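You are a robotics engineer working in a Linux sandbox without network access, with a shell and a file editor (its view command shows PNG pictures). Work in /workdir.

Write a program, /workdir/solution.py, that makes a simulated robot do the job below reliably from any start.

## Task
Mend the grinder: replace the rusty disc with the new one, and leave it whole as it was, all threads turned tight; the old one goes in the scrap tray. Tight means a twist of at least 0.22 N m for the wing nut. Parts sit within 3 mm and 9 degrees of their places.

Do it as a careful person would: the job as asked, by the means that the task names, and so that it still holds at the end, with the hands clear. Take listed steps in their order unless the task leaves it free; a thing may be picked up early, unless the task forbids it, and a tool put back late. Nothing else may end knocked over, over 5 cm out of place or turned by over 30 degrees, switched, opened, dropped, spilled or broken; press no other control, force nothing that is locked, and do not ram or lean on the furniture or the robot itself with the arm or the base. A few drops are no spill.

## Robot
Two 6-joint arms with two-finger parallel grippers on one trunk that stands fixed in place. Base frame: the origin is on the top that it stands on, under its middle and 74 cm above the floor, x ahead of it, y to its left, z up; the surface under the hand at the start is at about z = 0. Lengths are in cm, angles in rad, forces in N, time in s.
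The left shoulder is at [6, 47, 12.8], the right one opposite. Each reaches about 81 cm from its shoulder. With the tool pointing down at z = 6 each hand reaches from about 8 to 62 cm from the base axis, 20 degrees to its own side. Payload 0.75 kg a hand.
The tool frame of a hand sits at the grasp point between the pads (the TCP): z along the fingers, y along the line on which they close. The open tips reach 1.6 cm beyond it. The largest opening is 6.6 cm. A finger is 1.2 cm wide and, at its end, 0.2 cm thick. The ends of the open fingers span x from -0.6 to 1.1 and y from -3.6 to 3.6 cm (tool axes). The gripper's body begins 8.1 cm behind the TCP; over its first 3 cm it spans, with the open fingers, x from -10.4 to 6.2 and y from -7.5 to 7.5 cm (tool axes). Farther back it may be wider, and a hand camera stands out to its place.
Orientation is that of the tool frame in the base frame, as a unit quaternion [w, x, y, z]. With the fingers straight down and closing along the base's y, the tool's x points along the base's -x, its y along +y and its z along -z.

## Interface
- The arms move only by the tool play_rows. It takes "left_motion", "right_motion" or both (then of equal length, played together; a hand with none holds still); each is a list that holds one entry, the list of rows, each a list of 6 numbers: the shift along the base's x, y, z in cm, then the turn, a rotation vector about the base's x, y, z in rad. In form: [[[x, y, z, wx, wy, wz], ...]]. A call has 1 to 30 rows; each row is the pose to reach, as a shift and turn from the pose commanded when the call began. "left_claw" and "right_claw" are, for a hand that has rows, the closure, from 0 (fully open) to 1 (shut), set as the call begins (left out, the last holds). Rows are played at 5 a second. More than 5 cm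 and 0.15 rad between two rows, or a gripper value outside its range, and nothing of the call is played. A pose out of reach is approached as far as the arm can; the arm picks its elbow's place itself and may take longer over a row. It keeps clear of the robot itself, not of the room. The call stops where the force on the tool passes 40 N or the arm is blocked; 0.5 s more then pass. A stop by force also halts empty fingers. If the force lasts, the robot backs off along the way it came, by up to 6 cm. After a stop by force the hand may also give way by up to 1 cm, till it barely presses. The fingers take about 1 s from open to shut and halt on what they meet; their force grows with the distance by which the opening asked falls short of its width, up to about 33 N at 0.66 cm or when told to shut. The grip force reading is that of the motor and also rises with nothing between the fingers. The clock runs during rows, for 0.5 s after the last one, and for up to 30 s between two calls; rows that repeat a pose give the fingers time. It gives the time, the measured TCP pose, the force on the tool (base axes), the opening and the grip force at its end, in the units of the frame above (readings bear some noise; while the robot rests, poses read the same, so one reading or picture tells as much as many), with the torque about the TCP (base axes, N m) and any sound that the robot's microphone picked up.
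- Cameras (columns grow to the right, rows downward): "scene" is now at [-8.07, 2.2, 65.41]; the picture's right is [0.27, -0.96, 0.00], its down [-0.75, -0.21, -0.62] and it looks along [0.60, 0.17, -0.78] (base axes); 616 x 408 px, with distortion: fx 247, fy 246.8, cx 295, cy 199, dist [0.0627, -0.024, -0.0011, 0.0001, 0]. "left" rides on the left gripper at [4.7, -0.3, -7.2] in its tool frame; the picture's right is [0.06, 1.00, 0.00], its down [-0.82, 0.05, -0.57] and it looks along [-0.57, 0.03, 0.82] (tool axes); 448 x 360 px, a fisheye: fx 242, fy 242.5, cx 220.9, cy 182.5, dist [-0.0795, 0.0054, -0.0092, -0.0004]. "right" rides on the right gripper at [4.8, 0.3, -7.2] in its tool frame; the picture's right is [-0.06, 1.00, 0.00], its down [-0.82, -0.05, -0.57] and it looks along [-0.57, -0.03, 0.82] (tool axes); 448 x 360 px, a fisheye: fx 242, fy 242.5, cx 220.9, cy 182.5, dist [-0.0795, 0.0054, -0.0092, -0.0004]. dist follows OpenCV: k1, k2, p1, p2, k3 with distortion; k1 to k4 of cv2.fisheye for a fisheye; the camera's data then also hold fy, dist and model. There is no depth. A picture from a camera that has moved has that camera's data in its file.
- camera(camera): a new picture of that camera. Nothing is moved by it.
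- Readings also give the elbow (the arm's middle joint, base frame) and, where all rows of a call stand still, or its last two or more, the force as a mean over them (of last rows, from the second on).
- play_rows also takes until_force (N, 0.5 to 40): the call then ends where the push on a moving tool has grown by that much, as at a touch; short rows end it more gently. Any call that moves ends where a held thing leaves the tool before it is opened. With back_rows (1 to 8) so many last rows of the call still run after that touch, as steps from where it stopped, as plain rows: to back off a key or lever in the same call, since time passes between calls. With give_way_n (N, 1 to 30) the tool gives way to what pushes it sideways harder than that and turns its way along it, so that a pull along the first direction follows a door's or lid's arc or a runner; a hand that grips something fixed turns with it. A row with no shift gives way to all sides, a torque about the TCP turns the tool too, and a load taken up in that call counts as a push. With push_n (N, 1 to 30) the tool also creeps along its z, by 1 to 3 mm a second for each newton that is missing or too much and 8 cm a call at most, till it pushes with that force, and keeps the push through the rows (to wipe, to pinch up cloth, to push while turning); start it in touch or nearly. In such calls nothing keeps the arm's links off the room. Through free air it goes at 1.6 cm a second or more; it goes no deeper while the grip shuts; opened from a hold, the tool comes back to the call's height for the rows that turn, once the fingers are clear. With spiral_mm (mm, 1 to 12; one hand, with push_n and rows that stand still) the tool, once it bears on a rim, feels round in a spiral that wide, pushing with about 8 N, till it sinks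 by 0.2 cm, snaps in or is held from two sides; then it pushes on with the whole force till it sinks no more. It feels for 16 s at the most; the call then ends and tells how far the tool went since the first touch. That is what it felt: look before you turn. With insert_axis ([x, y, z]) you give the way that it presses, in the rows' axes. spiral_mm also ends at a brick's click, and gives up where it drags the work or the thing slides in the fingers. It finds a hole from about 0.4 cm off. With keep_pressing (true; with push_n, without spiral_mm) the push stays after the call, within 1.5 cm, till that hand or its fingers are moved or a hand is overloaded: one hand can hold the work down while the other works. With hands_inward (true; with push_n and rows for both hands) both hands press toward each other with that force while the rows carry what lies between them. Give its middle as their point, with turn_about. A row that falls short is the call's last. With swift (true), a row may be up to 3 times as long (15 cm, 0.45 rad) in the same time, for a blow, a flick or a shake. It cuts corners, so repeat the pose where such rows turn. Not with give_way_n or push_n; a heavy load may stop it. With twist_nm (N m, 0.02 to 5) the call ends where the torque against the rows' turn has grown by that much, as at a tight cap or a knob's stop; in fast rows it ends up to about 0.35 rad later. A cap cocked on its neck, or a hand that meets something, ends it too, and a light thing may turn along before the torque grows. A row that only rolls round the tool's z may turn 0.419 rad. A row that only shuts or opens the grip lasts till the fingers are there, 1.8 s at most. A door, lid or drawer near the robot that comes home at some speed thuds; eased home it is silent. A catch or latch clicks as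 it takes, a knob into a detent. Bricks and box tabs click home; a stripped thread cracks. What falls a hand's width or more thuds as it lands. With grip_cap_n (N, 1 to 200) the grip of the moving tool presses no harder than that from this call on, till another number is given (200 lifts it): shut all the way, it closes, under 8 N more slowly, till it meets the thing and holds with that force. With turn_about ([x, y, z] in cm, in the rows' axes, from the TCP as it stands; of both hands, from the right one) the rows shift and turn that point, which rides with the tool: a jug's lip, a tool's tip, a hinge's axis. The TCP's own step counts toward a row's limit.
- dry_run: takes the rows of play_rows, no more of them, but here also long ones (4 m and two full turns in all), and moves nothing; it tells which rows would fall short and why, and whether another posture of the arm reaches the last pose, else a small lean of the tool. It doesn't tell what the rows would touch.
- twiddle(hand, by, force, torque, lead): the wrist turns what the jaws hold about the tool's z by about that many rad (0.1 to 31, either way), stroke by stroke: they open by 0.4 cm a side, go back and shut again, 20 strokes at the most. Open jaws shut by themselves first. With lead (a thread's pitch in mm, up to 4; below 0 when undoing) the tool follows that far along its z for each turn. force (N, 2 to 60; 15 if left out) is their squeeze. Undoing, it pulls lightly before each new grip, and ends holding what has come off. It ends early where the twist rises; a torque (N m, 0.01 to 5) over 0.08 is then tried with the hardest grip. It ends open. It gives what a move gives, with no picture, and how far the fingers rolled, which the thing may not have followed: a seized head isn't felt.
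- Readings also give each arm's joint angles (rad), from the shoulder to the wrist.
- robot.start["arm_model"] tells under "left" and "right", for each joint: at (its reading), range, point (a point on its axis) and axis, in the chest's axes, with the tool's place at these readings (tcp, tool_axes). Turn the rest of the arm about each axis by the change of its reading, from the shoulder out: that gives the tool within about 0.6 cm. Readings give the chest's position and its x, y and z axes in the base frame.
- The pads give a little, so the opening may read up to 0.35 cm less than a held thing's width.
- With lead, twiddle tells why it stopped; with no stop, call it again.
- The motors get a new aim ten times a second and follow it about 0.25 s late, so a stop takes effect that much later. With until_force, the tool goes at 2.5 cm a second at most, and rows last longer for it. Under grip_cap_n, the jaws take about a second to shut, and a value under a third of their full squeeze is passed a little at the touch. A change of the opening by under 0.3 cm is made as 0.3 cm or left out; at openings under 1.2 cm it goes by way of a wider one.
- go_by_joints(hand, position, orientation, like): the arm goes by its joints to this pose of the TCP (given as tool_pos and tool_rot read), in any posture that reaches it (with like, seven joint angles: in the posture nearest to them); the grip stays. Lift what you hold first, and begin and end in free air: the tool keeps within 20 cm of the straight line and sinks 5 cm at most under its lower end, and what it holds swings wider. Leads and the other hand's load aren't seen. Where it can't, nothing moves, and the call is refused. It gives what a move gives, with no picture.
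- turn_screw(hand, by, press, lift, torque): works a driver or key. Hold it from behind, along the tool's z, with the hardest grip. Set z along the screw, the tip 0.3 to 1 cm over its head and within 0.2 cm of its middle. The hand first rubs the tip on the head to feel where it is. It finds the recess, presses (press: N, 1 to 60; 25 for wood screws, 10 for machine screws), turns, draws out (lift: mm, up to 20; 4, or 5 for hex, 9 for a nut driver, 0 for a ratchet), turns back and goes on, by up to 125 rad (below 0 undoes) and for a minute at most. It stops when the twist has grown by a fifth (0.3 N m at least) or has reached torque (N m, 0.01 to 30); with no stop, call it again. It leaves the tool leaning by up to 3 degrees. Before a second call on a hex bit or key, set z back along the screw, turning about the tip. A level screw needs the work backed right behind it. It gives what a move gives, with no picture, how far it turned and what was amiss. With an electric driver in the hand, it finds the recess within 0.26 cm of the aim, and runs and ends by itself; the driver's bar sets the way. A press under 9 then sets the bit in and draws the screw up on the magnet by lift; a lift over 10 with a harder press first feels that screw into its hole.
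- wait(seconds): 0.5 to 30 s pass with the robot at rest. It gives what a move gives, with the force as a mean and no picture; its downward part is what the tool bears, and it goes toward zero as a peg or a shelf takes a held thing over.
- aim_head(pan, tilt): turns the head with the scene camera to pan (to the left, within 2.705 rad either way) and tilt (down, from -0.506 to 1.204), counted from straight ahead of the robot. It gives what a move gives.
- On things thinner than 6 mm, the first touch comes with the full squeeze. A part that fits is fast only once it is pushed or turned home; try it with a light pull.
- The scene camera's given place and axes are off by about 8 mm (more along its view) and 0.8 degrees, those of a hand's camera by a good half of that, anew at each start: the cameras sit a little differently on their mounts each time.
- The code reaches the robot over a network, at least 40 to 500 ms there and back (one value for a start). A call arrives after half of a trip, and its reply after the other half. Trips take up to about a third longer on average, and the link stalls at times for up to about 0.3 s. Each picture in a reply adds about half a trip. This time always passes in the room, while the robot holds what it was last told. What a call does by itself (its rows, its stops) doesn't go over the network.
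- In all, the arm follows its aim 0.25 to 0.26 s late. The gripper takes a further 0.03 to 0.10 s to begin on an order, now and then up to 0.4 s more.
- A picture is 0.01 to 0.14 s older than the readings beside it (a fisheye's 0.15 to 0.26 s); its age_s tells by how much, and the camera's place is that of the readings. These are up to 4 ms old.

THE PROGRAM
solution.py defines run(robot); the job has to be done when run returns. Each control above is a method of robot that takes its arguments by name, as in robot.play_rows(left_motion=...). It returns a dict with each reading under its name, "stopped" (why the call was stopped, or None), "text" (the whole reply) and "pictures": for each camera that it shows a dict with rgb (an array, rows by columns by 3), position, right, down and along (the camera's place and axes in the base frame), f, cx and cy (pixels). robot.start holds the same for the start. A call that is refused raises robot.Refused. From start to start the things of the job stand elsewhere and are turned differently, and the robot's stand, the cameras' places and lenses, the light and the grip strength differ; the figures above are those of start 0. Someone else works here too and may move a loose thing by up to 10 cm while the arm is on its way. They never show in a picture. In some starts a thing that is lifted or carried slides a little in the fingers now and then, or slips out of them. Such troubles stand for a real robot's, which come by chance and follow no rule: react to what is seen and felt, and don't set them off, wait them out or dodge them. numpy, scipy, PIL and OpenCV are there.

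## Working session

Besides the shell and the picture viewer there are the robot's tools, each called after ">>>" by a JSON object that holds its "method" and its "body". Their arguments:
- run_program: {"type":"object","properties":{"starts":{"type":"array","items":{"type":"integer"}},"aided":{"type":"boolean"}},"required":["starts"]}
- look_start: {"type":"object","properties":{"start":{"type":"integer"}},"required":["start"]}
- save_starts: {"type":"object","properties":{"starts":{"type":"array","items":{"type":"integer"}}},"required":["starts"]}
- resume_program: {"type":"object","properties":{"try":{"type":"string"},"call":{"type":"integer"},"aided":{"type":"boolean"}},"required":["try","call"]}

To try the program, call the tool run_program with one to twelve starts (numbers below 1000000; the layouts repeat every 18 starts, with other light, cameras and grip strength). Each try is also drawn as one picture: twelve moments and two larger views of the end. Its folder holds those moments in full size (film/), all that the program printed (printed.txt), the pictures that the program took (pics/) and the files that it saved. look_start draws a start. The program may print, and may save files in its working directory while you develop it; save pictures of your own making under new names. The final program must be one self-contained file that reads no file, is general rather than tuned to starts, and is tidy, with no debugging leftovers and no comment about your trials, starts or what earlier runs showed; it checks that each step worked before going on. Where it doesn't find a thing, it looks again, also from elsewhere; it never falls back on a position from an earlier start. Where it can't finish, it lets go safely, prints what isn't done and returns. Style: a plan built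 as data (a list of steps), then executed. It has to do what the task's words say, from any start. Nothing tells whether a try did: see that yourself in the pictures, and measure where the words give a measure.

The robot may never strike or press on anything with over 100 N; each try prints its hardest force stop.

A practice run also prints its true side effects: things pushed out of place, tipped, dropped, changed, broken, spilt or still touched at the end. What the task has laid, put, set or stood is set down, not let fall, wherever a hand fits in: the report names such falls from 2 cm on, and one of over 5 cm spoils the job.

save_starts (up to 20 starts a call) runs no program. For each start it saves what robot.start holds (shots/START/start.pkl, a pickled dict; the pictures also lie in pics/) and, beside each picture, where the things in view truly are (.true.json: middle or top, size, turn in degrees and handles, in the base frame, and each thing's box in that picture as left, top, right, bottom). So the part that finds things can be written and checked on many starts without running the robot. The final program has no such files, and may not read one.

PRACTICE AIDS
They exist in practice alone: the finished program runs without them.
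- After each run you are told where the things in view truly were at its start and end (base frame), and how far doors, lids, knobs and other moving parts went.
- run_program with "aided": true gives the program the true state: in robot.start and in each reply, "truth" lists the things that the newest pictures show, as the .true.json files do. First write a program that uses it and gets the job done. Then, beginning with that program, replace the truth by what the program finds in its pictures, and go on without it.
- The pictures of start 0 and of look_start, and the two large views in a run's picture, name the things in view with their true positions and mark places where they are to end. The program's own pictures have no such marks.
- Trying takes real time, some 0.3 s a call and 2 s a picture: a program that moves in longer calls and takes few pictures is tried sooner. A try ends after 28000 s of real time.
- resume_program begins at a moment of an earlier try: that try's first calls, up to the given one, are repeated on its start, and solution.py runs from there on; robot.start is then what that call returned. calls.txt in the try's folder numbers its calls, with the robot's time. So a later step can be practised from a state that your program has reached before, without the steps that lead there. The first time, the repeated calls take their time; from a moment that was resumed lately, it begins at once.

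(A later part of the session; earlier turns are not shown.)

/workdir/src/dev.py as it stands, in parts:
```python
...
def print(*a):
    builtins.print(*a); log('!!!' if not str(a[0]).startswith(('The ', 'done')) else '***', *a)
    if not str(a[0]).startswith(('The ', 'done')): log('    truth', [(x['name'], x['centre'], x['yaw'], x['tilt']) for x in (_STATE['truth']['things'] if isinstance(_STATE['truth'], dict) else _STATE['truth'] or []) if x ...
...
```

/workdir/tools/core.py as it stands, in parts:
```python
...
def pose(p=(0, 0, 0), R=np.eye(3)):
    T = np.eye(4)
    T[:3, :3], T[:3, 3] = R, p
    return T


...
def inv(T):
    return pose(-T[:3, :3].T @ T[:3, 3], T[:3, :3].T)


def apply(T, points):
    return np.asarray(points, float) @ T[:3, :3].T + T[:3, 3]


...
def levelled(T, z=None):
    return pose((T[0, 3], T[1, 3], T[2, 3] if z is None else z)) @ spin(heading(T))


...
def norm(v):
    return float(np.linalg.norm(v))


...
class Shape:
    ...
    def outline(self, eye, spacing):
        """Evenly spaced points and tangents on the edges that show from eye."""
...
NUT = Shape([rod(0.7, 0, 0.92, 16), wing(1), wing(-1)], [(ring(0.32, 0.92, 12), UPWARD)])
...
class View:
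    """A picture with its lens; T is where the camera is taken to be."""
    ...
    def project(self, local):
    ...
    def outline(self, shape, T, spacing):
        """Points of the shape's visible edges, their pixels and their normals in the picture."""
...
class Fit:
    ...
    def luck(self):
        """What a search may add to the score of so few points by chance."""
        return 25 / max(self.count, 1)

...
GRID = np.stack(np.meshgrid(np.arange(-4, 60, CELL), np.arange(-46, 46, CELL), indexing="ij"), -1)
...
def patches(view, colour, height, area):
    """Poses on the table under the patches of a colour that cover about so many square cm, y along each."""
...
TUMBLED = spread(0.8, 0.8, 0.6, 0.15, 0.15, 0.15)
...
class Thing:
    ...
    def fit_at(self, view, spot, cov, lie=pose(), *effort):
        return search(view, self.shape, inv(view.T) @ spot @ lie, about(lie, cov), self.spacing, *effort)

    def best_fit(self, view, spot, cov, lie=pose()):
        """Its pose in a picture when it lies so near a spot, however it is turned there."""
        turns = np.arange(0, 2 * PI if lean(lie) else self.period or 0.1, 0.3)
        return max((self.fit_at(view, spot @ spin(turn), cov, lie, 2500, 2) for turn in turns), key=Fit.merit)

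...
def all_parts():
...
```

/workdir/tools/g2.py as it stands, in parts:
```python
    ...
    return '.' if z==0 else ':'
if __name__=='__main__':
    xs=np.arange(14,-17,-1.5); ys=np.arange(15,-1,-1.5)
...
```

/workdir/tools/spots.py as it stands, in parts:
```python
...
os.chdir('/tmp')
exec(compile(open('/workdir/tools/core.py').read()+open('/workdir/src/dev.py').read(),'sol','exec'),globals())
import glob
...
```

>>> {"method": "run_program", "body": {"starts": [49,50,51,52,53,54,55,56,57,58,59,60]}}

```text
start 49: the program ran to its end; ended at 1246 s after 541 calls; force stops 0; side effects: none; picture: runs/041_start49/film.png
truly, at the start (base frame, cm): new disc middle [20.4, -18.3, 1.0], turned 154.0 degrees; brass collar middle [22.8, 1.0, 14.7], turned -90.0 degrees; red yoke middle [22.8, 1.0, 16.8], turned -90.0 degrees; wing nut middle [22.8, 7.2, 17.3], turned -90.0 degrees; wing nut middle [22.8, -5.2, 17.3], turned -90.0 degrees; rusty disc middle [22.8, 1.0, 13.2], turned -90.0 degrees; mill scrap top [25.6, 31.2, 0.4], turned -104.0 degrees; masa grinder middle [20.0, 1.0, 8.6], turned -90.0 degrees; scrap tray middle [25.6, 31.2, 1.1], turned -104.0 degrees; spares board middle [34.2, -20.4, 0.5], turned -67.0 degrees; masa grinder leaflet middle [53.0, 37.6, 13.3], turned -105.0 degrees
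truly, at the end (base frame, cm): new disc middle [22.8, 1.0, 13.2], turned -90.0 degrees; brass collar middle [23.0, 1.0, 14.7], turned -90.0 degrees; red yoke middle [22.9, 1.0, 16.8], turned -90.0 degrees; wing nut middle [22.8, 7.2, 17.3], turned 63.0 degrees; wing nut middle [22.9, -5.2, 17.3], turned -165.0 degrees; rusty disc middle [25.5, 31.4, 1.4], turned 2.0 degrees; mill scrap top [25.6, 31.2, 0.4], turned -104.0 degrees; scrap tray middle [25.6, 31.2, 1.1], turned -104.0 degrees; spares board middle [34.2, -20.4, 0.5], turned -67.0 degrees; masa grinder leaflet middle [53.0, 37.6, 13.3], turned -105.0 degrees; masa grinder middle [20.0, 1.0, 8.6], turned -90.0 degrees; pink t-shirt middle [58.6, -37.6, 3.3], its own corners (two of the hem, then the upper outer ends) [[49.3, -39.8, 0.6], [57.9, -41.7, 0.2], [66.4, -44.7, 0.2], [54.7, -28.3, 0.1]], the middle of its top edge [67.5, -34.1, 1.5], 22% lying open
The left nut is tight at 0.37 N m.
The right nut is tight at 0.44 N m.
The grinder is mended.

start 50: the program ran to its end; ended at 1272 s after 592 calls; force stops 0; side effects: none; picture: runs/041_start50/film.png
truly, at the start (base frame, cm): new disc middle [23.6, -18.7, 1.9], turned 42.0 degrees; brass collar middle [22.8, 1.0, 14.7], turned -90.0 degrees; red yoke middle [22.8, 1.0, 16.8], turned -90.0 degrees; wing nut middle [22.8, 7.2, 17.3], turned -90.0 degrees; wing nut middle [22.8, -5.2, 17.3], turned -90.0 degrees; rusty disc middle [22.8, 1.0, 13.2], turned -90.0 degrees; mill scrap top [28.5, 34.0, 0.4], turned -114.0 degrees; masa grinder middle [20.0, 1.0, 8.6], turned -90.0 degrees; spares board middle [30.1, -20.2, 0.5], turned -80.0 degrees; scrap tray middle [28.5, 34.0, 1.1], turned -114.0 degrees; masa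 grinder leaflet middle [55.8, 38.8, 13.3], turned -94.0 degrees
truly, at the end (base frame, cm): new disc middle [22.8, 1.0, 13.2], turned 90.0 degrees; brass collar middle [22.8, 0.9, 14.7], turned -90.0 degrees; red yoke middle [22.9, 0.9, 16.8], turned -90.0 degrees; wing nut middle [22.8, 7.2, 17.3], turned 63.0 degrees; wing nut middle [22.8, -5.2, 17.3], turned -160.0 degrees; rusty disc middle [28.3, 34.0, 1.4], turned 1.0 degrees; mill scrap top [28.5, 34.0, 0.4], turned -114.0 degrees; scrap tray middle [28.5, 34.0, 1.1], turned -114.0 degrees; spares board middle [30.1, -20.2, 0.5], turned -80.0 degrees; masa grinder leaflet middle [55.8, 38.8, 13.3], turned -94.0 degrees; masa grinder middle [20.0, 1.0, 8.6], turned -90.0 degrees; pink t-shirt middle [58.6, -37.6, 3.3], its own corners (two of the hem, then the upper outer ends) [[49.3, -39.8, 0.6], [57.9, -41.7, 0.2], [66.4, -44.7, 0.2], [54.7, -28.3, 0.1]], the middle of its top edge [67.5, -34.1, 1.5], 22% lying open
screw_on left nut: the left nut did not take the thread
screw_on left nut: the left nut has shifted in the jaws
The left nut is tight at 0.33 N m.
The right nut is tight at 0.37 N m.
The grinder is mended.

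start 51: the program ran to its end; ended at 1114 s after 555 calls; force stops 0; side effects: none; picture: runs/041_start51/film.png
truly, at the start (base frame, cm): new disc middle [28.3, -18.9, 1.9], turned -30.0 degrees; brass collar middle [22.8, 1.0, 14.7], turned -90.0 degrees; red yoke middle [22.8, 1.0, 16.8], turned -90.0 degrees; wing nut middle [22.8, 7.2, 17.3], turned -90.0 degrees; wing nut middle [22.8, -5.2, 17.3], turned -90.0 degrees; rusty disc middle [22.8, 1.0, 13.2], turned -90.0 degrees; mill scrap top [26.7, 28.7, 0.4], turned -83.0 degrees; masa grinder middle [20.0, 1.0, 8.6], turned -90.0 degrees; spares board middle [30.6, -24.4, 0.5], turned -66.0 degrees; scrap tray middle [26.7, 28.7, 1.1], turned -83.0 degrees; masa grinder leaflet middle [53.3, 39.2, 13.3], turned -75.0 degrees
truly, at the end (base frame, cm): new disc middle [22.8, 1.0, 13.2], turned 90.0 degrees; brass collar middle [22.8, 1.0, 14.7], turned -84.0 degrees; red yoke middle [22.8, 1.0, 16.8], turned -90.0 degrees; wing nut middle [22.8, 7.2, 17.3], turned 76.0 degrees; wing nut middle [22.8, -5.2, 17.3], turned -160.0 degrees; rusty disc middle [26.4, 29.0, 1.4], turned 1.0 degrees; mill scrap top [26.7, 28.7, 0.4], turned -83.0 degrees; scrap tray middle [26.7, 28.7, 1.1], turned -83.0 degrees; spares board middle [30.6, -24.4, 0.5], turned -66.0 degrees; masa grinder leaflet middle [53.3, 39.2, 13.3], turned -75.0 degrees; masa grinder middle [20.0, 1.0, 8.6], turned -90.0 degrees; pink t-shirt middle [58.6, -37.6, 3.3], its own corners (two of the hem, then the upper outer ends) [[49.3, -39.8, 0.6], [57.9, -41.7, 0.2], [66.4, -44.7, 0.2], [54.7, -28.3, 0.1]], the middle of its top edge [67.5, -34.1, 1.5], 22% lying open
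lay_aside red yoke: the left arm was stopped: stopped in row 7 (left hand): the held thing left the tool; the commanded pose is now the measured one
The left nut is tight at 0.34 N m.
The right nut is tight at 0.38 N m.
The grinder is mended.

start 52: the program ran to its end; ended at 1086 s after 537 calls; force stops 0; side effects: none; picture: runs/041_start52/film.png
truly, at the start (base frame, cm): new disc middle [24.3, -32.2, 1.7], turned -19.0 degrees; brass collar middle [22.8, 1.0, 14.7], turned -90.0 degrees; red yoke middle [22.8, 1.0, 16.8], turned -90.0 degrees; wing nut middle [22.8, 7.2, 17.3], turned -90.0 degrees; wing nut middle [22.8, -5.2, 17.3], turned -90.0 degrees; rusty disc middle [22.8, 1.0, 13.2], turned -90.0 degrees; mill scrap top [26.4, 20.0, 0.4], turned -93.0 degrees; masa grinder middle [20.0, 1.0, 8.6], turned -90.0 degrees; scrap tray middle [26.4, 20.0, 1.1], turned -93.0 degrees; spares board middle [31.0, -26.4, 0.5], turned -78.0 degrees
truly, at the end (base frame, cm): new disc middle [22.8, 1.0, 13.2], turned 90.0 degrees; brass collar middle [22.8, 1.0, 14.7], turned -90.0 degrees; red yoke middle [22.9, 0.9, 16.8], turned -90.0 degrees; wing nut middle [22.8, 7.2, 17.3], turned -119.0 degrees; wing nut middle [22.8, -5.2, 17.3], turned -168.0 degrees; rusty disc middle [26.1, 20.4, 1.4], turned 0.0 degrees; mill scrap top [26.4, 20.0, 0.4], turned -93.0 degrees; spares board middle [31.0, -26.4, 0.5], turned -78.0 degrees; scrap tray middle [26.4, 20.0, 1.1], turned -93.0 degrees; masa grinder leaflet middle [54.6, 38.7, 13.3], turned -92.0 degrees; masa grinder middle [20.0, 1.0, 8.6], turned -90.0 degrees; pink t-shirt middle [58.6, -37.6, 3.3], its own corners (two of the hem, then the upper outer ends) [[49.3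, -39.8, 0.6], [57.9, -41.7, 0.2], [66.4, -44.7, 0.2], [54.7, -28.3, 0.1]], the middle of its top edge [67.5, -34.1, 1.5], 22% lying open
The left nut is tight at 0.34 N m.
The right nut is tight at 0.42 N m.
The grinder is mended.

start 53: the program ran to its end; ended at 1240 s after 545 calls; force stops 0; side effects: none; picture: runs/041_start53/film.png
truly, at the start (base frame, cm): new disc middle [34.2, -18.8, 1.9], turned -10.0 degrees; brass collar middle [22.8, 1.0, 14.7], turned -90.0 degrees; red yoke middle [22.8, 1.0, 16.8], turned -90.0 degrees; wing nut middle [22.8, 7.2, 17.3], turned -90.0 degrees; wing nut middle [22.8, -5.2, 17.3], turned -90.0 degrees; rusty disc middle [22.8, 1.0, 13.2], turned -90.0 degrees; mill scrap top [29.4, 31.6, 0.4], turned -108.0 degrees; masa grinder middle [20.0, 1.0, 8.6], turned -90.0 degrees; spares board middle [30.5, -20.4, 0.5], turned -59.0 degrees; scrap tray middle [29.4, 31.6, 1.1], turned -108.0 degrees; masa grinder leaflet middle [55.2, 40.7, 13.3], turned -92.0 degrees
truly, at the end (base frame, cm): new disc middle [22.8, 1.0, 13.2], turned 91.0 degrees; brass collar middle [22.8, 0.9, 14.7], turned -91.0 degrees; red yoke middle [22.8, 0.9, 16.8], turned -90.0 degrees; wing nut middle [22.8, 7.2, 17.3], turned 66.0 degrees; wing nut middle [22.8, -5.2, 17.3], turned 23.0 degrees; rusty disc middle [29.3, 31.8, 1.4], turned 1.0 degrees; mill scrap top [29.4, 31.6, 0.4], turned -108.0 degrees; scrap tray middle [29.4, 31.6, 1.1], turned -108.0 degrees; spares board middle [30.5, -20.4, 0.5], turned -59.0 degrees; masa grinder leaflet middle [55.2, 40.7, 13.3], turned -92.0 degrees; masa grinder middle [20.0, 1.0, 8.6], turned -90.0 degrees; pink t-shirt middle [58.6, -37.6, 3.3], its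 own corners (two of the hem, then the upper outer ends) [[49.3, -39.8, 0.6], [57.9, -41.7, 0.2], [66.4, -44.7, 0.2], [54.7, -28.3, 0.1]], the middle of its top edge [67.5, -34.1, 1.5], 22% lying open
The left nut is tight at 0.38 N m.
The right nut is tight at 0.36 N m.
The grinder is mended.

start 54: the program ran to its end; ended at 1044 s after 522 calls; force stops 0; side effects: none; picture: runs/041_start54/film.png
truly, at the start (base frame, cm): new disc middle [23.4, -28.4, 1.9], turned 97.0 degrees; brass collar middle [22.8, 1.0, 14.7], turned -90.0 degrees; red yoke middle [22.8, 1.0, 16.8], turned -90.0 degrees; wing nut middle [22.8, 7.2, 17.3], turned -90.0 degrees; wing nut middle [22.8, -5.2, 17.3], turned -90.0 degrees; rusty disc middle [22.8, 1.0, 13.2], turned -90.0 degrees; mill scrap top [28.2, 25.4, 0.4], turned -57.0 degrees; masa grinder middle [20.0, 1.0, 8.6], turned -90.0 degrees; scrap tray middle [28.2, 25.4, 1.1], turned -57.0 degrees; spares board middle [28.9, -25.1, 0.5], turned -88.0 degrees
truly, at the end (base frame, cm): new disc middle [22.8, 1.0, 13.2], turned -179.0 degrees; brass collar middle [22.9, 1.0, 14.7], turned -90.0 degrees; red yoke middle [22.7, 1.0, 16.8], turned -90.0 degrees; wing nut middle [22.8, 7.2, 17.3], turned 63.0 degrees; wing nut middle [22.8, -5.2, 17.3], turned -167.0 degrees; rusty disc middle [28.2, 25.6, 1.4], turned 1.0 degrees; mill scrap top [28.2, 25.4, 0.4], turned -57.0 degrees; scrap tray middle [28.2, 25.4, 1.1], turned -57.0 degrees; spares board middle [28.9, -25.1, 0.5], turned -88.0 degrees; masa grinder leaflet middle [56.8, 38.2, 13.3], turned -83.0 degrees; masa grinder middle [20.0, 1.0, 8.6], turned -90.0 degrees; pink t-shirt middle [58.6, -37.6, 3.3], its own corners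 (two of the hem, then the upper outer ends) [[49.3, -39.8, 0.6], [57.9, -41.7, 0.2], [66.4, -44.7, 0.2], [54.7, -28.3, 0.1]], the middle of its top edge [67.5, -34.1, 1.5], 22% lying open
The left nut is tight at 0.33 N m.
The right nut is tight at 0.41 N m.
The grinder is mended.

start 55: the program ran to its end; ended at 1073 s after 546 calls; force stops 0; side effects: none; picture: runs/041_start55/film.png
truly, at the start (base frame, cm): new disc middle [21.1, -21.4, 1.7], turned -79.0 degrees; brass collar middle [22.8, 1.0, 14.7], turned -90.0 degrees; red yoke middle [22.8, 1.0, 16.8], turned -90.0 degrees; wing nut middle [22.8, 7.2, 17.3], turned -90.0 degrees; wing nut middle [22.8, -5.2, 17.3], turned -90.0 degrees; rusty disc middle [22.8, 1.0, 13.2], turned -90.0 degrees; mill scrap top [33.5, 27.0, 0.4], turned -77.0 degrees; masa grinder middle [20.0, 1.0, 8.6], turned -90.0 degrees; spares board middle [29.0, -27.9, 0.5], turned -83.0 degrees; scrap tray middle [33.5, 27.0, 1.1], turned -77.0 degrees
truly, at the end (base frame, cm): new disc middle [22.8, 0.9, 13.2], turned 1.0 degrees; brass collar middle [22.8, 0.9, 14.7], turned -89.0 degrees; red yoke middle [22.9, 0.9, 16.8], turned -90.0 degrees; wing nut middle [22.9, 7.2, 17.3], turned 59.0 degrees; wing nut middle [22.8, -5.2, 17.3], turned -157.0 degrees; rusty disc middle [33.3, 27.1, 1.4], turned 0.0 degrees; mill scrap top [33.5, 27.0, 0.4], turned -77.0 degrees; spares board middle [29.0, -27.9, 0.5], turned -83.0 degrees; scrap tray middle [33.5, 27.0, 1.1], turned -77.0 degrees; masa grinder leaflet middle [56.9, 39.7, 13.3], turned -97.0 degrees; masa grinder middle [20.0, 1.0, 8.6], turned -90.0 degrees; pink t-shirt middle [58.6, -37.6, 3.3], its own corners (two of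 the hem, then the upper outer ends) [[49.3, -39.8, 0.6], [57.9, -41.7, 0.2], [66.4, -44.7, 0.2], [54.7, -28.3, 0.1]], the middle of its top edge [67.5, -34.1, 1.5], 22% lying open
The left nut is tight at 0.38 N m.
The right nut is tight at 0.35 N m.
The grinder is mended.

start 56: the program ran to its end; ended at 2426 s after 732 calls; force stops 0; side effects: none; picture: runs/041_start56/film.png
truly, at the start (base frame, cm): new disc middle [28.3, -20.7, 1.9], turned 169.0 degrees; brass collar middle [22.8, 1.0, 14.7], turned -90.0 degrees; red yoke middle [22.8, 1.0, 16.8], turned -90.0 degrees; wing nut middle [22.8, 7.2, 17.3], turned -90.0 degrees; wing nut middle [22.8, -5.2, 17.3], turned -90.0 degrees; rusty disc middle [22.8, 1.0, 13.2], turned -90.0 degrees; mill scrap top [36.0, 30.2, 0.4], turned -55.0 degrees; masa grinder middle [20.0, 1.0, 8.6], turned -90.0 degrees; spares board middle [34.8, -21.2, 0.5], turned -104.0 degrees; scrap tray middle [36.0, 30.2, 1.1], turned -55.0 degrees; masa grinder leaflet middle [59.6, 41.3, 13.3], turned -90.0 degrees
truly, at the end (base frame, cm): new disc middle [22.8, 1.0, 13.2], turned -89.0 degrees; brass collar middle [22.8, 0.9, 14.7], turned -91.0 degrees; red yoke middle [22.8, 1.0, 16.8], turned -90.0 degrees; wing nut middle [22.8, 7.2, 17.3], turned -115.0 degrees; wing nut middle [22.8, -5.2, 17.3], turned -164.0 degrees; rusty disc middle [35.9, 30.4, 1.4], turned 0.0 degrees; mill scrap top [36.0, 30.2, 0.4], turned -55.0 degrees; scrap tray middle [36.0, 30.2, 1.1], turned -55.0 degrees; spares board middle [34.8, -21.2, 0.5], turned -104.0 degrees; masa grinder middle [20.0, 1.0, 8.6], turned -90.0 degrees; masa grinder leaflet middle [59.6, 41.3, 13.3], turned -90.0 degrees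; pink t-shirt middle [58.6, -37.6, 3.3], its own corners (two of the hem, then the upper outer ends) [[49.3, -39.8, 0.6], [57.9, -41.7, 0.2], [66.4, -44.7, 0.2], [54.7, -28.3, 0.1]], the middle of its top edge [67.5, -34.1, 1.5], 22% lying open
lay_aside left nut: the left arm was stopped: stopped in row 11 (left hand): the held thing left the tool; the commanded pose is now the measured one
lay_aside left nut: the left nut is nowhere to be seen
lay_aside left nut: the left nut is nowhere to be seen
lay_aside left nut: the left arm was stopped: stopped in row 11 (left hand): the held thing left the tool; the commanded pose is now the measured one
The left nut is tight at 0.39 N m.
The right nut is tight at 0.33 N m.
The grinder is mended.

start 57: the program ran to its end; ended at 1144 s after 530 calls; force stops 0; side effects: none; picture: runs/041_start57/film.png
truly, at the start (base frame, cm): new disc middle [18.9, -29.7, 1.7], turned -59.0 degrees; brass collar middle [22.8, 1.0, 14.7], turned -90.0 degrees; red yoke middle [22.8, 1.0, 16.8], turned -90.0 degrees; wing nut middle [22.8, 7.2, 17.3], turned -90.0 degrees; wing nut middle [22.8, -5.2, 17.3], turned -90.0 degrees; rusty disc middle [22.8, 1.0, 13.2], turned -90.0 degrees; mill scrap top [26.4, 34.2, 0.4], turned -123.0 degrees; masa grinder middle [20.0, 1.0, 8.6], turned -90.0 degrees; spares board middle [27.0, -26.5, 0.5], turned -89.0 degrees; scrap tray middle [26.4, 34.2, 1.1], turned -123.0 degrees
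truly, at the end (base frame, cm): new disc middle [22.8, 1.0, 13.2], turned 0.0 degrees; brass collar middle [22.9, 1.1, 14.7], turned -89.0 degrees; red yoke middle [22.8, 1.0, 16.8], turned -90.0 degrees; wing nut middle [22.8, 7.2, 17.3], turned 60.0 degrees; wing nut middle [22.8, -5.2, 17.3], turned -156.0 degrees; rusty disc middle [26.4, 34.5, 1.4], turned 0.0 degrees; mill scrap top [26.4, 34.2, 0.4], turned -123.0 degrees; scrap tray middle [26.4, 34.2, 1.1], turned -123.0 degrees; spares board middle [27.0, -26.5, 0.5], turned -89.0 degrees; masa grinder leaflet middle [56.4, 38.5, 13.3], turned -93.0 degrees; masa grinder middle [20.0, 1.0, 8.6], turned -90.0 degrees; pink t-shirt middle [58.6, -37.6, 3.3], its own corners (two of the hem, then the upper outer ends) [[49.3, -39.8, 0.6], [57.9, -41.7, 0.2], [66.4, -44.7, 0.2], [54.7, -28.3, 0.1]], the middle of its top edge [67.5, -34.1, 1.5], 22% lying open
The left nut is tight at 0.40 N m.
The right nut is tight at 0.33 N m.
The grinder is mended.

start 58: the program ran to its end; ended at 1130 s after 562 calls; force stops 0; side effects: none; picture: runs/041_start58/film.png
truly, at the start (base frame, cm): new disc middle [35.2, -21.0, 1.7], turned 50.0 degrees; brass collar middle [22.8, 1.0, 14.7], turned -90.0 degrees; red yoke middle [22.8, 1.0, 16.8], turned -90.0 degrees; wing nut middle [22.8, 7.2, 17.3], turned -90.0 degrees; wing nut middle [22.8, -5.2, 17.3], turned -90.0 degrees; rusty disc middle [22.8, 1.0, 13.2], turned -90.0 degrees; mill scrap top [24.5, 24.3, 0.4], turned -104.0 degrees; masa grinder middle [20.0, 1.0, 8.6], turned -90.0 degrees; scrap tray middle [24.5, 24.3, 1.1], turned -104.0 degrees; spares board middle [31.5, -28.1, 0.5], turned -98.0 degrees; masa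 grinder leaflet middle [53.9, 37.3, 13.3], turned -102.0 degrees
truly, at the end (base frame, cm): new disc middle [22.8, 1.0, 13.2], turned -179.0 degrees; brass collar middle [22.8, 0.9, 14.7], turned -90.0 degrees; red yoke middle [22.9, 0.9, 16.8], turned -90.0 degrees; wing nut middle [22.8, 7.2, 17.3], turned -128.0 degrees; wing nut middle [22.8, -5.2, 17.3], turned -162.0 degrees; rusty disc middle [24.6, 24.6, 1.4], turned -1.0 degrees; mill scrap top [24.5, 24.3, 0.4], turned -104.0 degrees; scrap tray middle [24.5, 24.3, 1.1], turned -104.0 degrees; spares board middle [31.5, -28.1, 0.5], turned -98.0 degrees; masa grinder leaflet middle [53.9, 37.3, 13.3], turned -102.0 degrees; masa grinder middle [20.0, 1.0, 8.6], turned -90.0 degrees
lay_aside left nut: the left arm was stopped: stopped in row 6 (left hand): the held thing left the tool; the commanded pose is now the measured one
screw_on left nut: the left nut did not take the thread
The left nut is tight at 0.33 N m.
The right nut is tight at 0.35 N m.
The grinder is mended.

start 59: the program ran to its end; ended at 1110 s after 537 calls; force stops 0; side effects: none; picture: runs/041_start59/film.png
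truly, at the start (base frame, cm): new disc middle [22.7, -28.0, 1.9], turned 30.0 degrees; brass collar middle [22.8, 1.0, 14.7], turned -90.0 degrees; red yoke middle [22.8, 1.0, 16.8], turned -90.0 degrees; wing nut middle [22.8, 7.2, 17.3], turned -90.0 degrees; wing nut middle [22.8, -5.2, 17.3], turned -90.0 degrees; rusty disc middle [22.8, 1.0, 13.2], turned -90.0 degrees; mill scrap top [27.9, 32.6, 0.4], turned -95.0 degrees; masa grinder middle [20.0, 1.0, 8.6], turned -90.0 degrees; spares board middle [29.6, -26.2, 0.5], turned -92.0 degrees; scrap tray middle [27.9, 32.6, 1.1], turned -95.0 degrees; masa grinder leaflet middle [60.1, 38.9, 13.3], turned -89.0 degrees
truly, at the end (base frame, cm): new disc middle [22.8, 1.0, 13.2], turned 90.0 degrees; brass collar middle [22.8, 0.9, 14.7], turned -88.0 degrees; red yoke middle [22.9, 0.9, 16.8], turned -90.0 degrees; wing nut middle [22.8, 7.2, 17.3], turned 64.0 degrees; wing nut middle [22.8, -5.2, 17.3], turned -164.0 degrees; rusty disc middle [28.0, 32.8, 1.4], turned 0.0 degrees; mill scrap top [27.9, 32.6, 0.4], turned -95.0 degrees; scrap tray middle [27.9, 32.6, 1.1], turned -95.0 degrees; spares board middle [29.6, -26.2, 0.5], turned -92.0 degrees; masa grinder middle [20.0, 1.0, 8.6], turned -90.0 degrees; masa grinder leaflet middle [60.1, 38.9, 13.3], turned -89.0 degrees; pink t-shirt middle [58.6, -37.6, 3.3], its own corners (two of the hem, then the upper outer ends) [[49.3, -39.8, 0.6], [57.9, -41.7, 0.2], [66.4, -44.7, 0.2], [54.7, -28.3, 0.1]], the middle of its top edge [67.5, -34.1, 1.5], 22% lying open
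fit brass collar: the right arm was stopped: stopped in row 6 (right hand): the held thing left the tool; the commanded pose is now the measured one
The left nut is tight at 0.34 N m.
The right nut is tight at 0.38 N m.
The grinder is mended.

start 60: the program ran to its end; ended at 1230 s after 576 calls; force stops 0; side effects: none; picture: runs/041_start60/film.png
truly, at the start (base frame, cm): new disc middle [21.1, -28.4, 1.8], turned 31.0 degrees; brass collar middle [22.8, 1.0, 14.7], turned -90.0 degrees; red yoke middle [22.8, 1.0, 16.8], turned -90.0 degrees; wing nut middle [22.8, 7.2, 17.3], turned -90.0 degrees; wing nut middle [22.8, -5.2, 17.3], turned -90.0 degrees; rusty disc middle [22.8, 1.0, 13.2], turned -90.0 degrees; mill scrap top [25.9, 25.3, 0.4], turned -101.0 degrees; masa grinder middle [20.0, 1.0, 8.6], turned -90.0 degrees; spares board middle [27.0, -20.9, 0.5], turned -81.0 degrees; scrap tray middle [25.9, 25.3, 1.1], turned -101.0 degrees
truly, at the end (base frame, cm): new disc middle [22.8, 1.0, 13.2], turned 90.0 degrees; brass collar middle [22.8, 1.0, 14.7], turned -89.0 degrees; red yoke middle [22.9, 0.9, 16.8], turned -90.0 degrees; wing nut middle [22.8, 7.2, 17.3], turned 63.0 degrees; wing nut middle [22.8, -5.2, 17.3], turned 17.0 degrees; rusty disc middle [25.8, 25.5, 1.4], turned -1.0 degrees; mill scrap top [25.9, 25.3, 0.4], turned -101.0 degrees; scrap tray middle [25.9, 25.3, 1.1], turned -101.0 degrees; spares board middle [27.0, -20.9, 0.5], turned -81.0 degrees; masa grinder leaflet middle [57.1, 39.6, 13.3], turned -92.0 degrees; masa grinder middle [20.0, 1.0, 8.6], turned -90.0 degrees; pink t-shirt middle [58.6, -37.6, 3.3], its own corners (two of the hem, then the upper outer ends) [[49.3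, -39.8, 0.6], [57.9, -41.7, 0.2], [66.4, -44.7, 0.2], [54.7, -28.3, 0.1]], the middle of its top edge [67.5, -34.1, 1.5], 22% lying open
lay_aside right nut: the right arm was stopped: stopped in row 5 (right hand): the held thing left the tool; the commanded pose is now the measured one
The left nut is tight at 0.33 N m.
The right nut is tight at 0.34 N m.
The grinder is mended.
```

View /workdir/runs/041_start56/film.png

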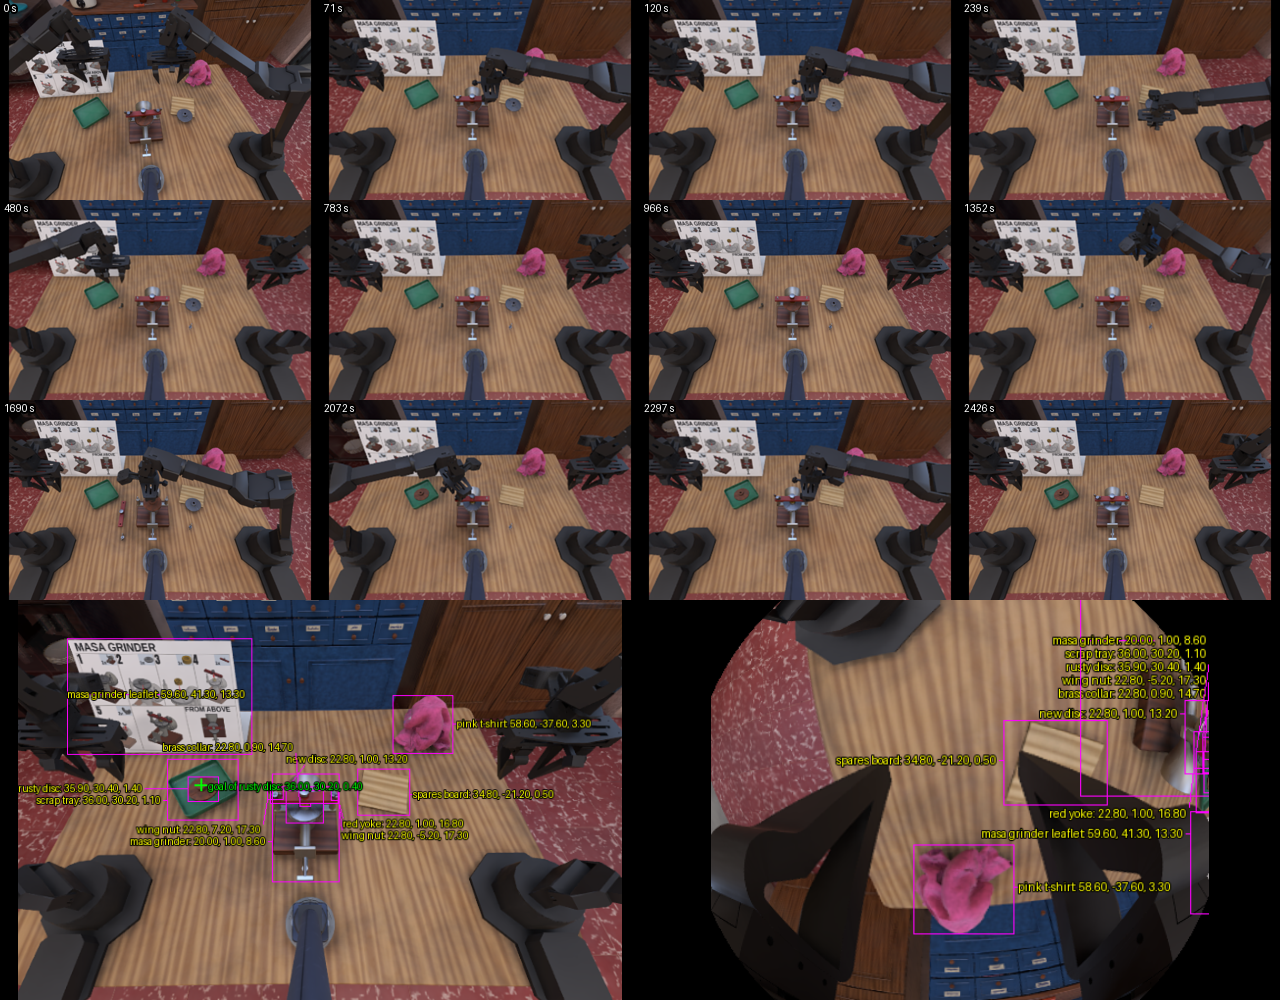

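```bash
cd /workdir; ls runs/041_start56 runs/041_start56/film; ls runs/041_start56/pics | wc -l; cat runs/041_start56/printed.txt; sed -n 95,330p runs/041_start56/calls.txt | cut -c1-150 | grep -n -i "camera\|stop" | head -120
```

```text
runs/041_start56:
calls.txt
film
film.png
pics
printed.txt
solution.py

runs/041_start56/film:
00_0s.png
01_71s.png
02_120s.png
03_239s.png
04_480s.png
05_783s.png
06_966s.png
07_1352s.png
08_1690s.png
09_2072s.png
10_2297s.png
11_2426s.png
260
lay_aside left nut: the left arm was stopped: stopped in row 11 (left hand): the held thing left the tool; the commanded pose is now the measured one
lay_aside left nut: the left nut is nowhere to be seen
lay_aside left nut: the left nut is nowhere to be seen
lay_aside left nut: the left arm was stopped: stopped in row 11 (left hand): the held thing left the tool; the commanded pose is now the measured one
The left nut is tight at 0.39 N m.
The right nut is tight at 0.33 N m.
The grinder is mended.
4:98 239.6 s camera
9:103 249.5 s camera
15:109 265.3 s camera
17:111 269.4 s camera
84:178 425.0 s camera
93:187 446.3 s camera
96:190 483.7 s camera
98:192 489.4 s camera
101:195 496.6 s camera
104:198 535.5 s camera
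107:201 545.1 s camera
110:204 585.4 s camera
113:207 596.7 s camera
117:211 637.3 s camera
122:216 673.2 s camera
126:220 700.6 s camera
129:223 707.5 s camera
134:228 752.4 s camera
138:232 779.4 s camera
141:235 786.9 s camera
143:237 793.5 s camera
145:239 799.1 s camera
148:242 811.6 s camera
151:245 836.9 s camera
156:250 882.8 s camera
161:255 912.5 s camera
163:257 917.0 s camera
168:262 929.4 s camera
171:265 965.9 s camera
173:267 971.4 s camera
176:270 978.9 s camera
179:273 1015.3 s camera
182:276 1025.1 s camera
184:278 1043.2 s camera
188:282 1085.6 s camera
191:285 1096.7 s camera
195:289 1137.4 s camera
198:292 1166.8 s camera
201:295 1173.8 s camera
206:300 1218.4 s camera
210:304 1244.5 s camera
216:310 1263.9 s camera
221:315 1294.8 s camera
223:317 1301.7 s camera
227:321 1316.0 s camera
231:325 1352.8 s camera
234:328 1365.1 s camera
```

```bash
cd /workdir && ls runs/041_start56/pics | sed -n 20,130p | grep png | tr '\n' ' '; sed -n 176,200p runs/041_start56/calls.txt | cut -c1-160; cat runs/041_start56/pics/$(ls runs/041_start56/pics | grep json | sed -n 20p)
```

```text
025_right.png 028_right.png 032_right.png 034_right.png 122_scene.png 127_right.png 132_right.png 139_left.png 142_left.png 217_scene.png 226_left.png 230_scene.png 232_left.png 235_left.png 239_left.png 242_left.png 246_left.png 249_left.png 254_left.png 260_right.png 264_left.png 268_left.png 274_right.png 278_left.png 282_right.png 284_right.png 286_right.png 289_left.png 293_left.png 299_left.png 304_right.png 306_right.png 312_left.png 315_scene.png 317_left.png 320_left.png 323_left.png 327_left.png 329_left.png 334_left.png 337_left.png 342_left.png 345_left.png 348_left.png 354_right.png 358_left.png 364_right.png 370_right.png 372_right.png 376_left.png 381_right.png 384_left.png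 387_left.png 393_left.png 398_right.png 400_right.png 176 421.5 s play_rows
177 424.6 s play_rows
178 425.0 s camera
179 428.0 s play_rows
180 433.6 s play_rows
181 436.6 s play_rows
182 437.8 s play_rows
183 439.1 s play_rows
184 442.2 s play_rows
185 443.8 s play_rows
186 445.8 s play_rows
187 446.3 s camera
188 479.6 s play_rows
189 483.3 s play_rows
190 483.7 s camera
191 488.9 s play_rows
192 489.4 s camera
193 492.9 s play_rows
194 496.1 s play_rows
195 496.6 s camera
196 530.0 s play_rows
197 535.0 s play_rows
198 535.5 s camera
199 541.6 s play_rows
200 544.8 s play_rows
{"position": [22.56, 15.74, 14.6], "right": [-0.013, 0.9997, 0.0228], "down": [0.7976, -0.0035, 0.6033], "along": [0.6032, 0.026, -0.7972], "f": 242.0, "cx": 220.9, "cy": 182.5, "fy": 242.5, "dist": [-0.0795, 0.0054, -0.0092, -0.0004], "model": "fisheye", "age_s": 0.244}
```

```bash
cd /workdir && python3 - <<'E'
from PIL import Image, ImageDraw
import glob,os
fs=sorted(glob.glob('runs/041_start56/pics/*.png'))
fs=[f for f in fs if 215<=int(os.path.basename(f)[:3])<=408]
print(len(fs))
W=5
for part,sub in enumerate((fs[:20],fs[-25:-5])):
    im=Image.new('RGB',(W*336,4*270))
    for i,f in enumerate(sub):
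        a=Image.open(f).resize((336,270)); ImageDraw.Draw(a).text((2,2),os.path.basename(f),fill='yellow')
        im.paste(a,((i%W)*336,(i//W)*270))
    im.save(f'view/s56_{part}.png')
E
```

```text
48
```

View /workdir/view/s56_0.png

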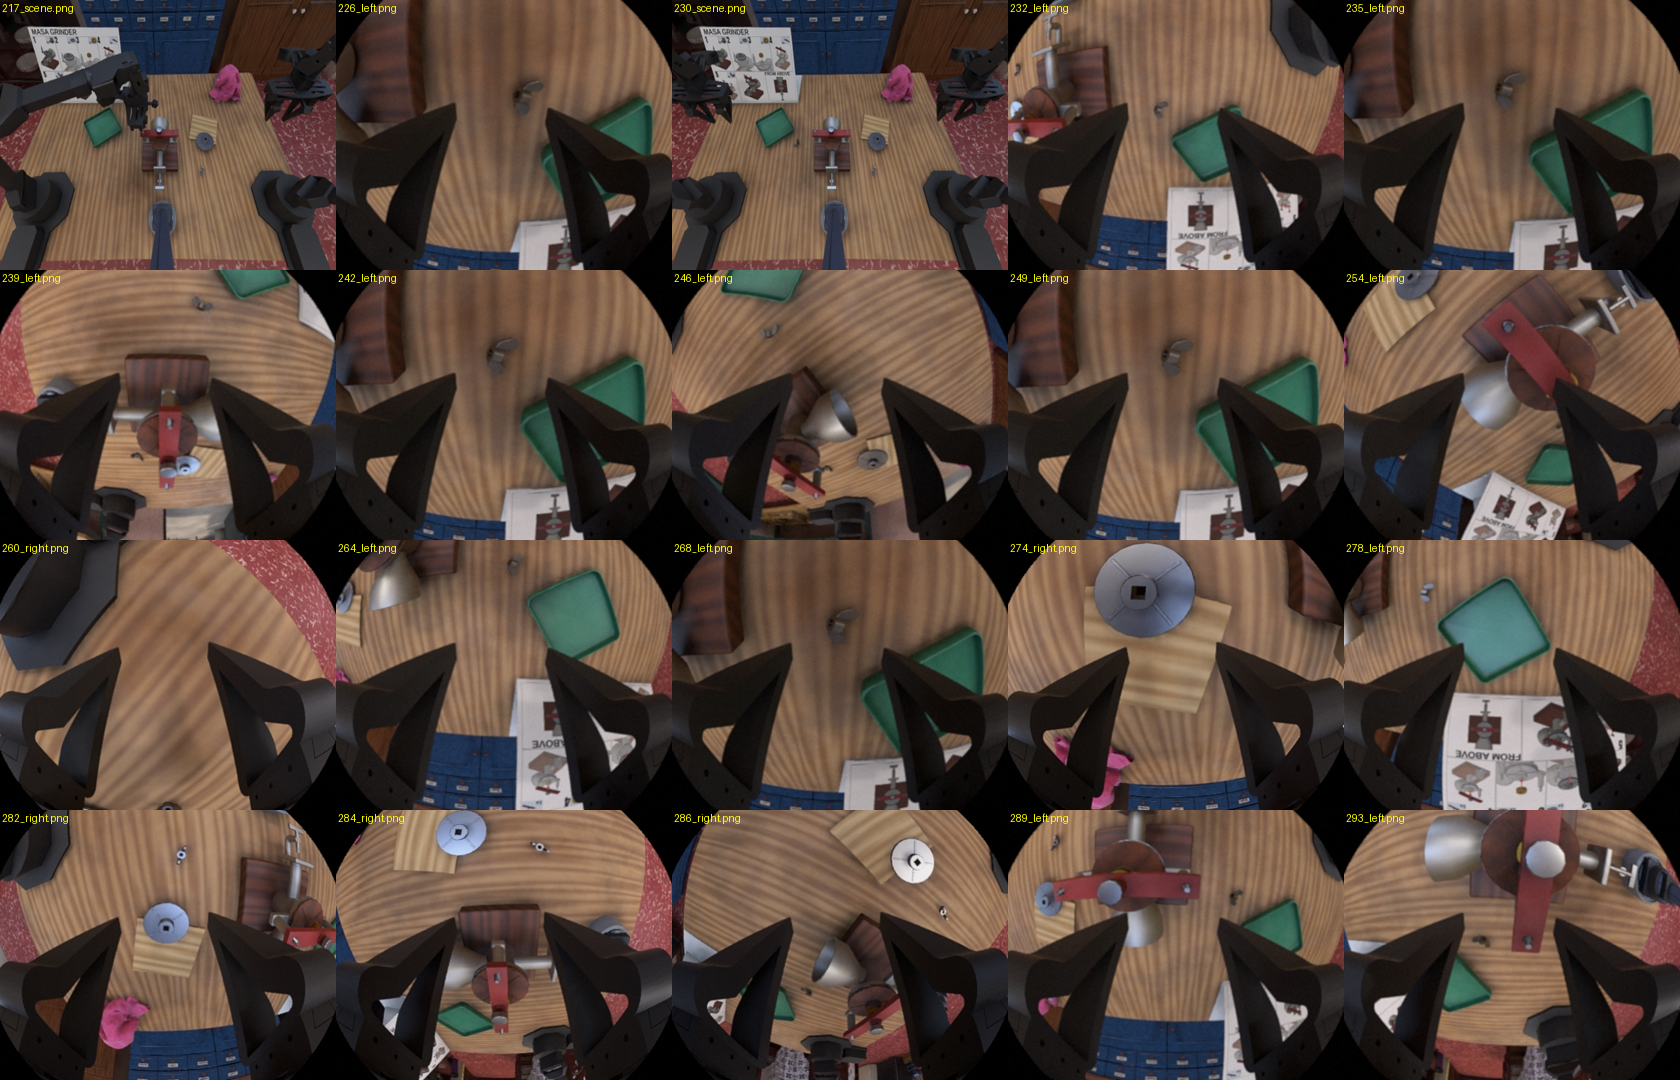

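```bash
cd /workdir && cat tools/sc.py | head -40; cat > tools/rec.py <<'E'
import sys, json, time
sys.path.insert(0,'/workdir/tools')
from core import *
from PIL import Image
def load(f):
    d=json.load(open(f[:-4]+'.json')); d['rgb']=np.array(Image.open(f).convert('RGB')); return View(d)
def ground(view,uv,z):
    G=np.pad(GRID,((0,0),(0,0),(0,1)))+[0,0,z]
    p=view.project(apply(inv(view.T),G)); i=np.unravel_index(np.linalg.norm(p-uv,axis=2).argmin(),p.shape[:2])
    return pose((*GRID[i],0))
def draw(view,shape,T,uv,s=6,r=40):
    u,v=map(int,uv); im=cv2.resize(np.pad(view.rgb,((r,r),(r,r),(0,0)))[v:v+2*r,u:u+2*r],None,fx=s,fy=s,interpolation=cv2.INTER_CUBIC)
    im=np.clip(im*1.5,0,255).astype(np.uint8)
    if T is not None:
        _,p,_=view.outline(shape,T,0.005)
        for q in p: cv2.circle(im,tuple(np.round((q-[u-r,v-r]+0.5)*s).astype(int)),1,(0,255,0),-1)
    return im
if __name__=='__main__':
    nut=all_parts()[4]
    rows=[]
    for n,uv in ((226,(256,129)),(235,(222,120)),(242,(222,115)),(268,(228,113))):
        view=load(f'runs/041_start56/pics/{n}_left.png')
        spot=ground(view,uv,0.6)
        print(n,spot[:2,3],[np.round(T[:2,3],1) for T in patches(view,*nut.patch)])
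        row=[draw(view,NUT,None,uv,4)]
        for cov in (nut.flat,TUMBLED):
            for k,lie in enumerate(nut.lies):
                t=time.time()
                s=levelled(view.T@nut.best_fit(view,spot,cov,lie).T@inv(lie),0)
                fit=nut.fit_at(view,s,cov,lie)
                print('  ',cov is nut.flat,k,f'score {fit.score:.2f} count {fit.count} need {nut.least+fit.luck():.2f} strain {fit.strain:.1f} t {time.time()-t:.1f}')
                if k in(1,2): row.append(draw(view,NUT,fit.T,uv,4))
        rows.append(np.hstack(row))
    Image.fromarray(np.vstack(rows)).save('view/rec.png')
E
python3 tools/rec.py
```

```text
import sys,glob,re,collections,numpy as np
D=collections.defaultdict(list)
for pat in sys.argv[1:]:
  for d in sorted(glob.glob(f'/workdir/runs/{pat}*/')):
    step=ctx=''; cam=''
    for i,l in enumerate(open(d+'log.txt')):
        if l.startswith('>>>'): step=l[4:].strip()
        elif l.startswith('> ') and 'travel' not in l: ctx=l.split()[1]
        elif ' camera ' in l: cam=l.split()[2]; n=l.split()[0]
        m=re.match(r'\s+(fit|best) (\w+) score ([\d.]+) n (\d+)',l)
        if m: D[(m[2]+('-rusty' if m[2]=='DISC' and 'rusty' in step else ''),m[1],'scene' if cam=='scene' else ctx)].append((float(m[3]),d.split('/')[-2][-7:],n))
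for k,v in sorted(D.items()):
    v.sort(); s=[x[0] for x in v]
    print('%-36s'%' '.join(k),'%4d'%len(v),'med %.2f'%np.median(s),' '.join('%.2f'%x for x in s[:9]),v[0][1:])
226 [29.  18.5] [array([29. , 18.2])]
   True 0 score 0.29 count 238 need 0.51 strain 16.7 t 1.4
   True 1 score 0.40 count 219 need 0.51 strain 0.3 t 2.3
   True 2 score 0.45 count 217 need 0.52 strain 0.4 t 2.3
   True 3 score 0.29 count 189 need 0.53 strain 0.6 t 2.2
   False 0 score 0.32 count 198 need 0.53 strain 7.0 t 1.3
   False 1 score 0.49 count 216 need 0.52 strain 7.1 t 2.6
   False 2 score 0.49 count 214 need 0.52 strain 0.5 t 2.4
   False 3 score 0.34 count 171 need 0.55 strain 1.8 t 2.5
235 [28.75 18.5 ] [array([28.8, 18.3])]
   True 0 score 0.31 count 241 need 0.50 strain 1.1 t 1.3
   True 1 score 0.34 count 220 need 0.51 strain 0.1 t 2.5
   True 2 score 0.47 count 216 need 0.52 strain 1.5 t 2.2
   True 3 score 0.33 count 180 need 0.54 strain 3.9 t 2.4
   False 0 score 0.37 count 236 need 0.51 strain 5.7 t 1.3
   False 1 score 0.48 count 213 need 0.52 strain 7.4 t 2.4
   False 2 score 0.47 count 214 need 0.52 strain 0.7 t 2.3
   False 3 score 0.34 count 186 need 0.53 strain 2.2 t 2.2
242 [28.75 18.5 ] [array([28.7, 18.3])]
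   True 0 score 0.31 count 240 need 0.50 strain 1.3 t 1.3
   True 1 score 0.37 count 219 need 0.51 strain 0.6 t 2.3
   True 2 score 0.47 count 223 need 0.51 strain 1.6 t 2.2
   True 3 score 0.35 count 181 need 0.54 strain 4.5 t 2.2
   False 0 score 0.36 count 239 need 0.50 strain 4.7 t 1.4
   False 1 score 0.48 count 228 need 0.51 strain 5.9 t 2.3
   False 2 score 0.48 count 226 need 0.51 strain 0.3 t 2.2
   False 3 score 0.36 count 175 need 0.54 strain 2.2 t 2.3
268 [28.75 18.5 ] [array([28.9, 18.2])]
   True 0 score 0.29 count 235 need 0.51 strain 1.4 t 1.3
   True 1 score 0.36 count 221 need 0.51 strain 0.7 t 2.3
   True 2 score 0.45 count 225 need 0.51 strain 2.9 t 2.3
   True 3 score 0.30 count 190 need 0.53 strain 1.8 t 2.2
   False 0 score 0.35 count 240 need 0.50 strain 4.8 t 1.3
   False 1 score 0.49 count 226 need 0.51 strain 7.1 t 2.4
   False 2 score 0.48 count 224 need 0.51 strain 0.5 t 2.4
   False 3 score 0.33 count 175 need 0.54 strain 3.4 t 2.4
```

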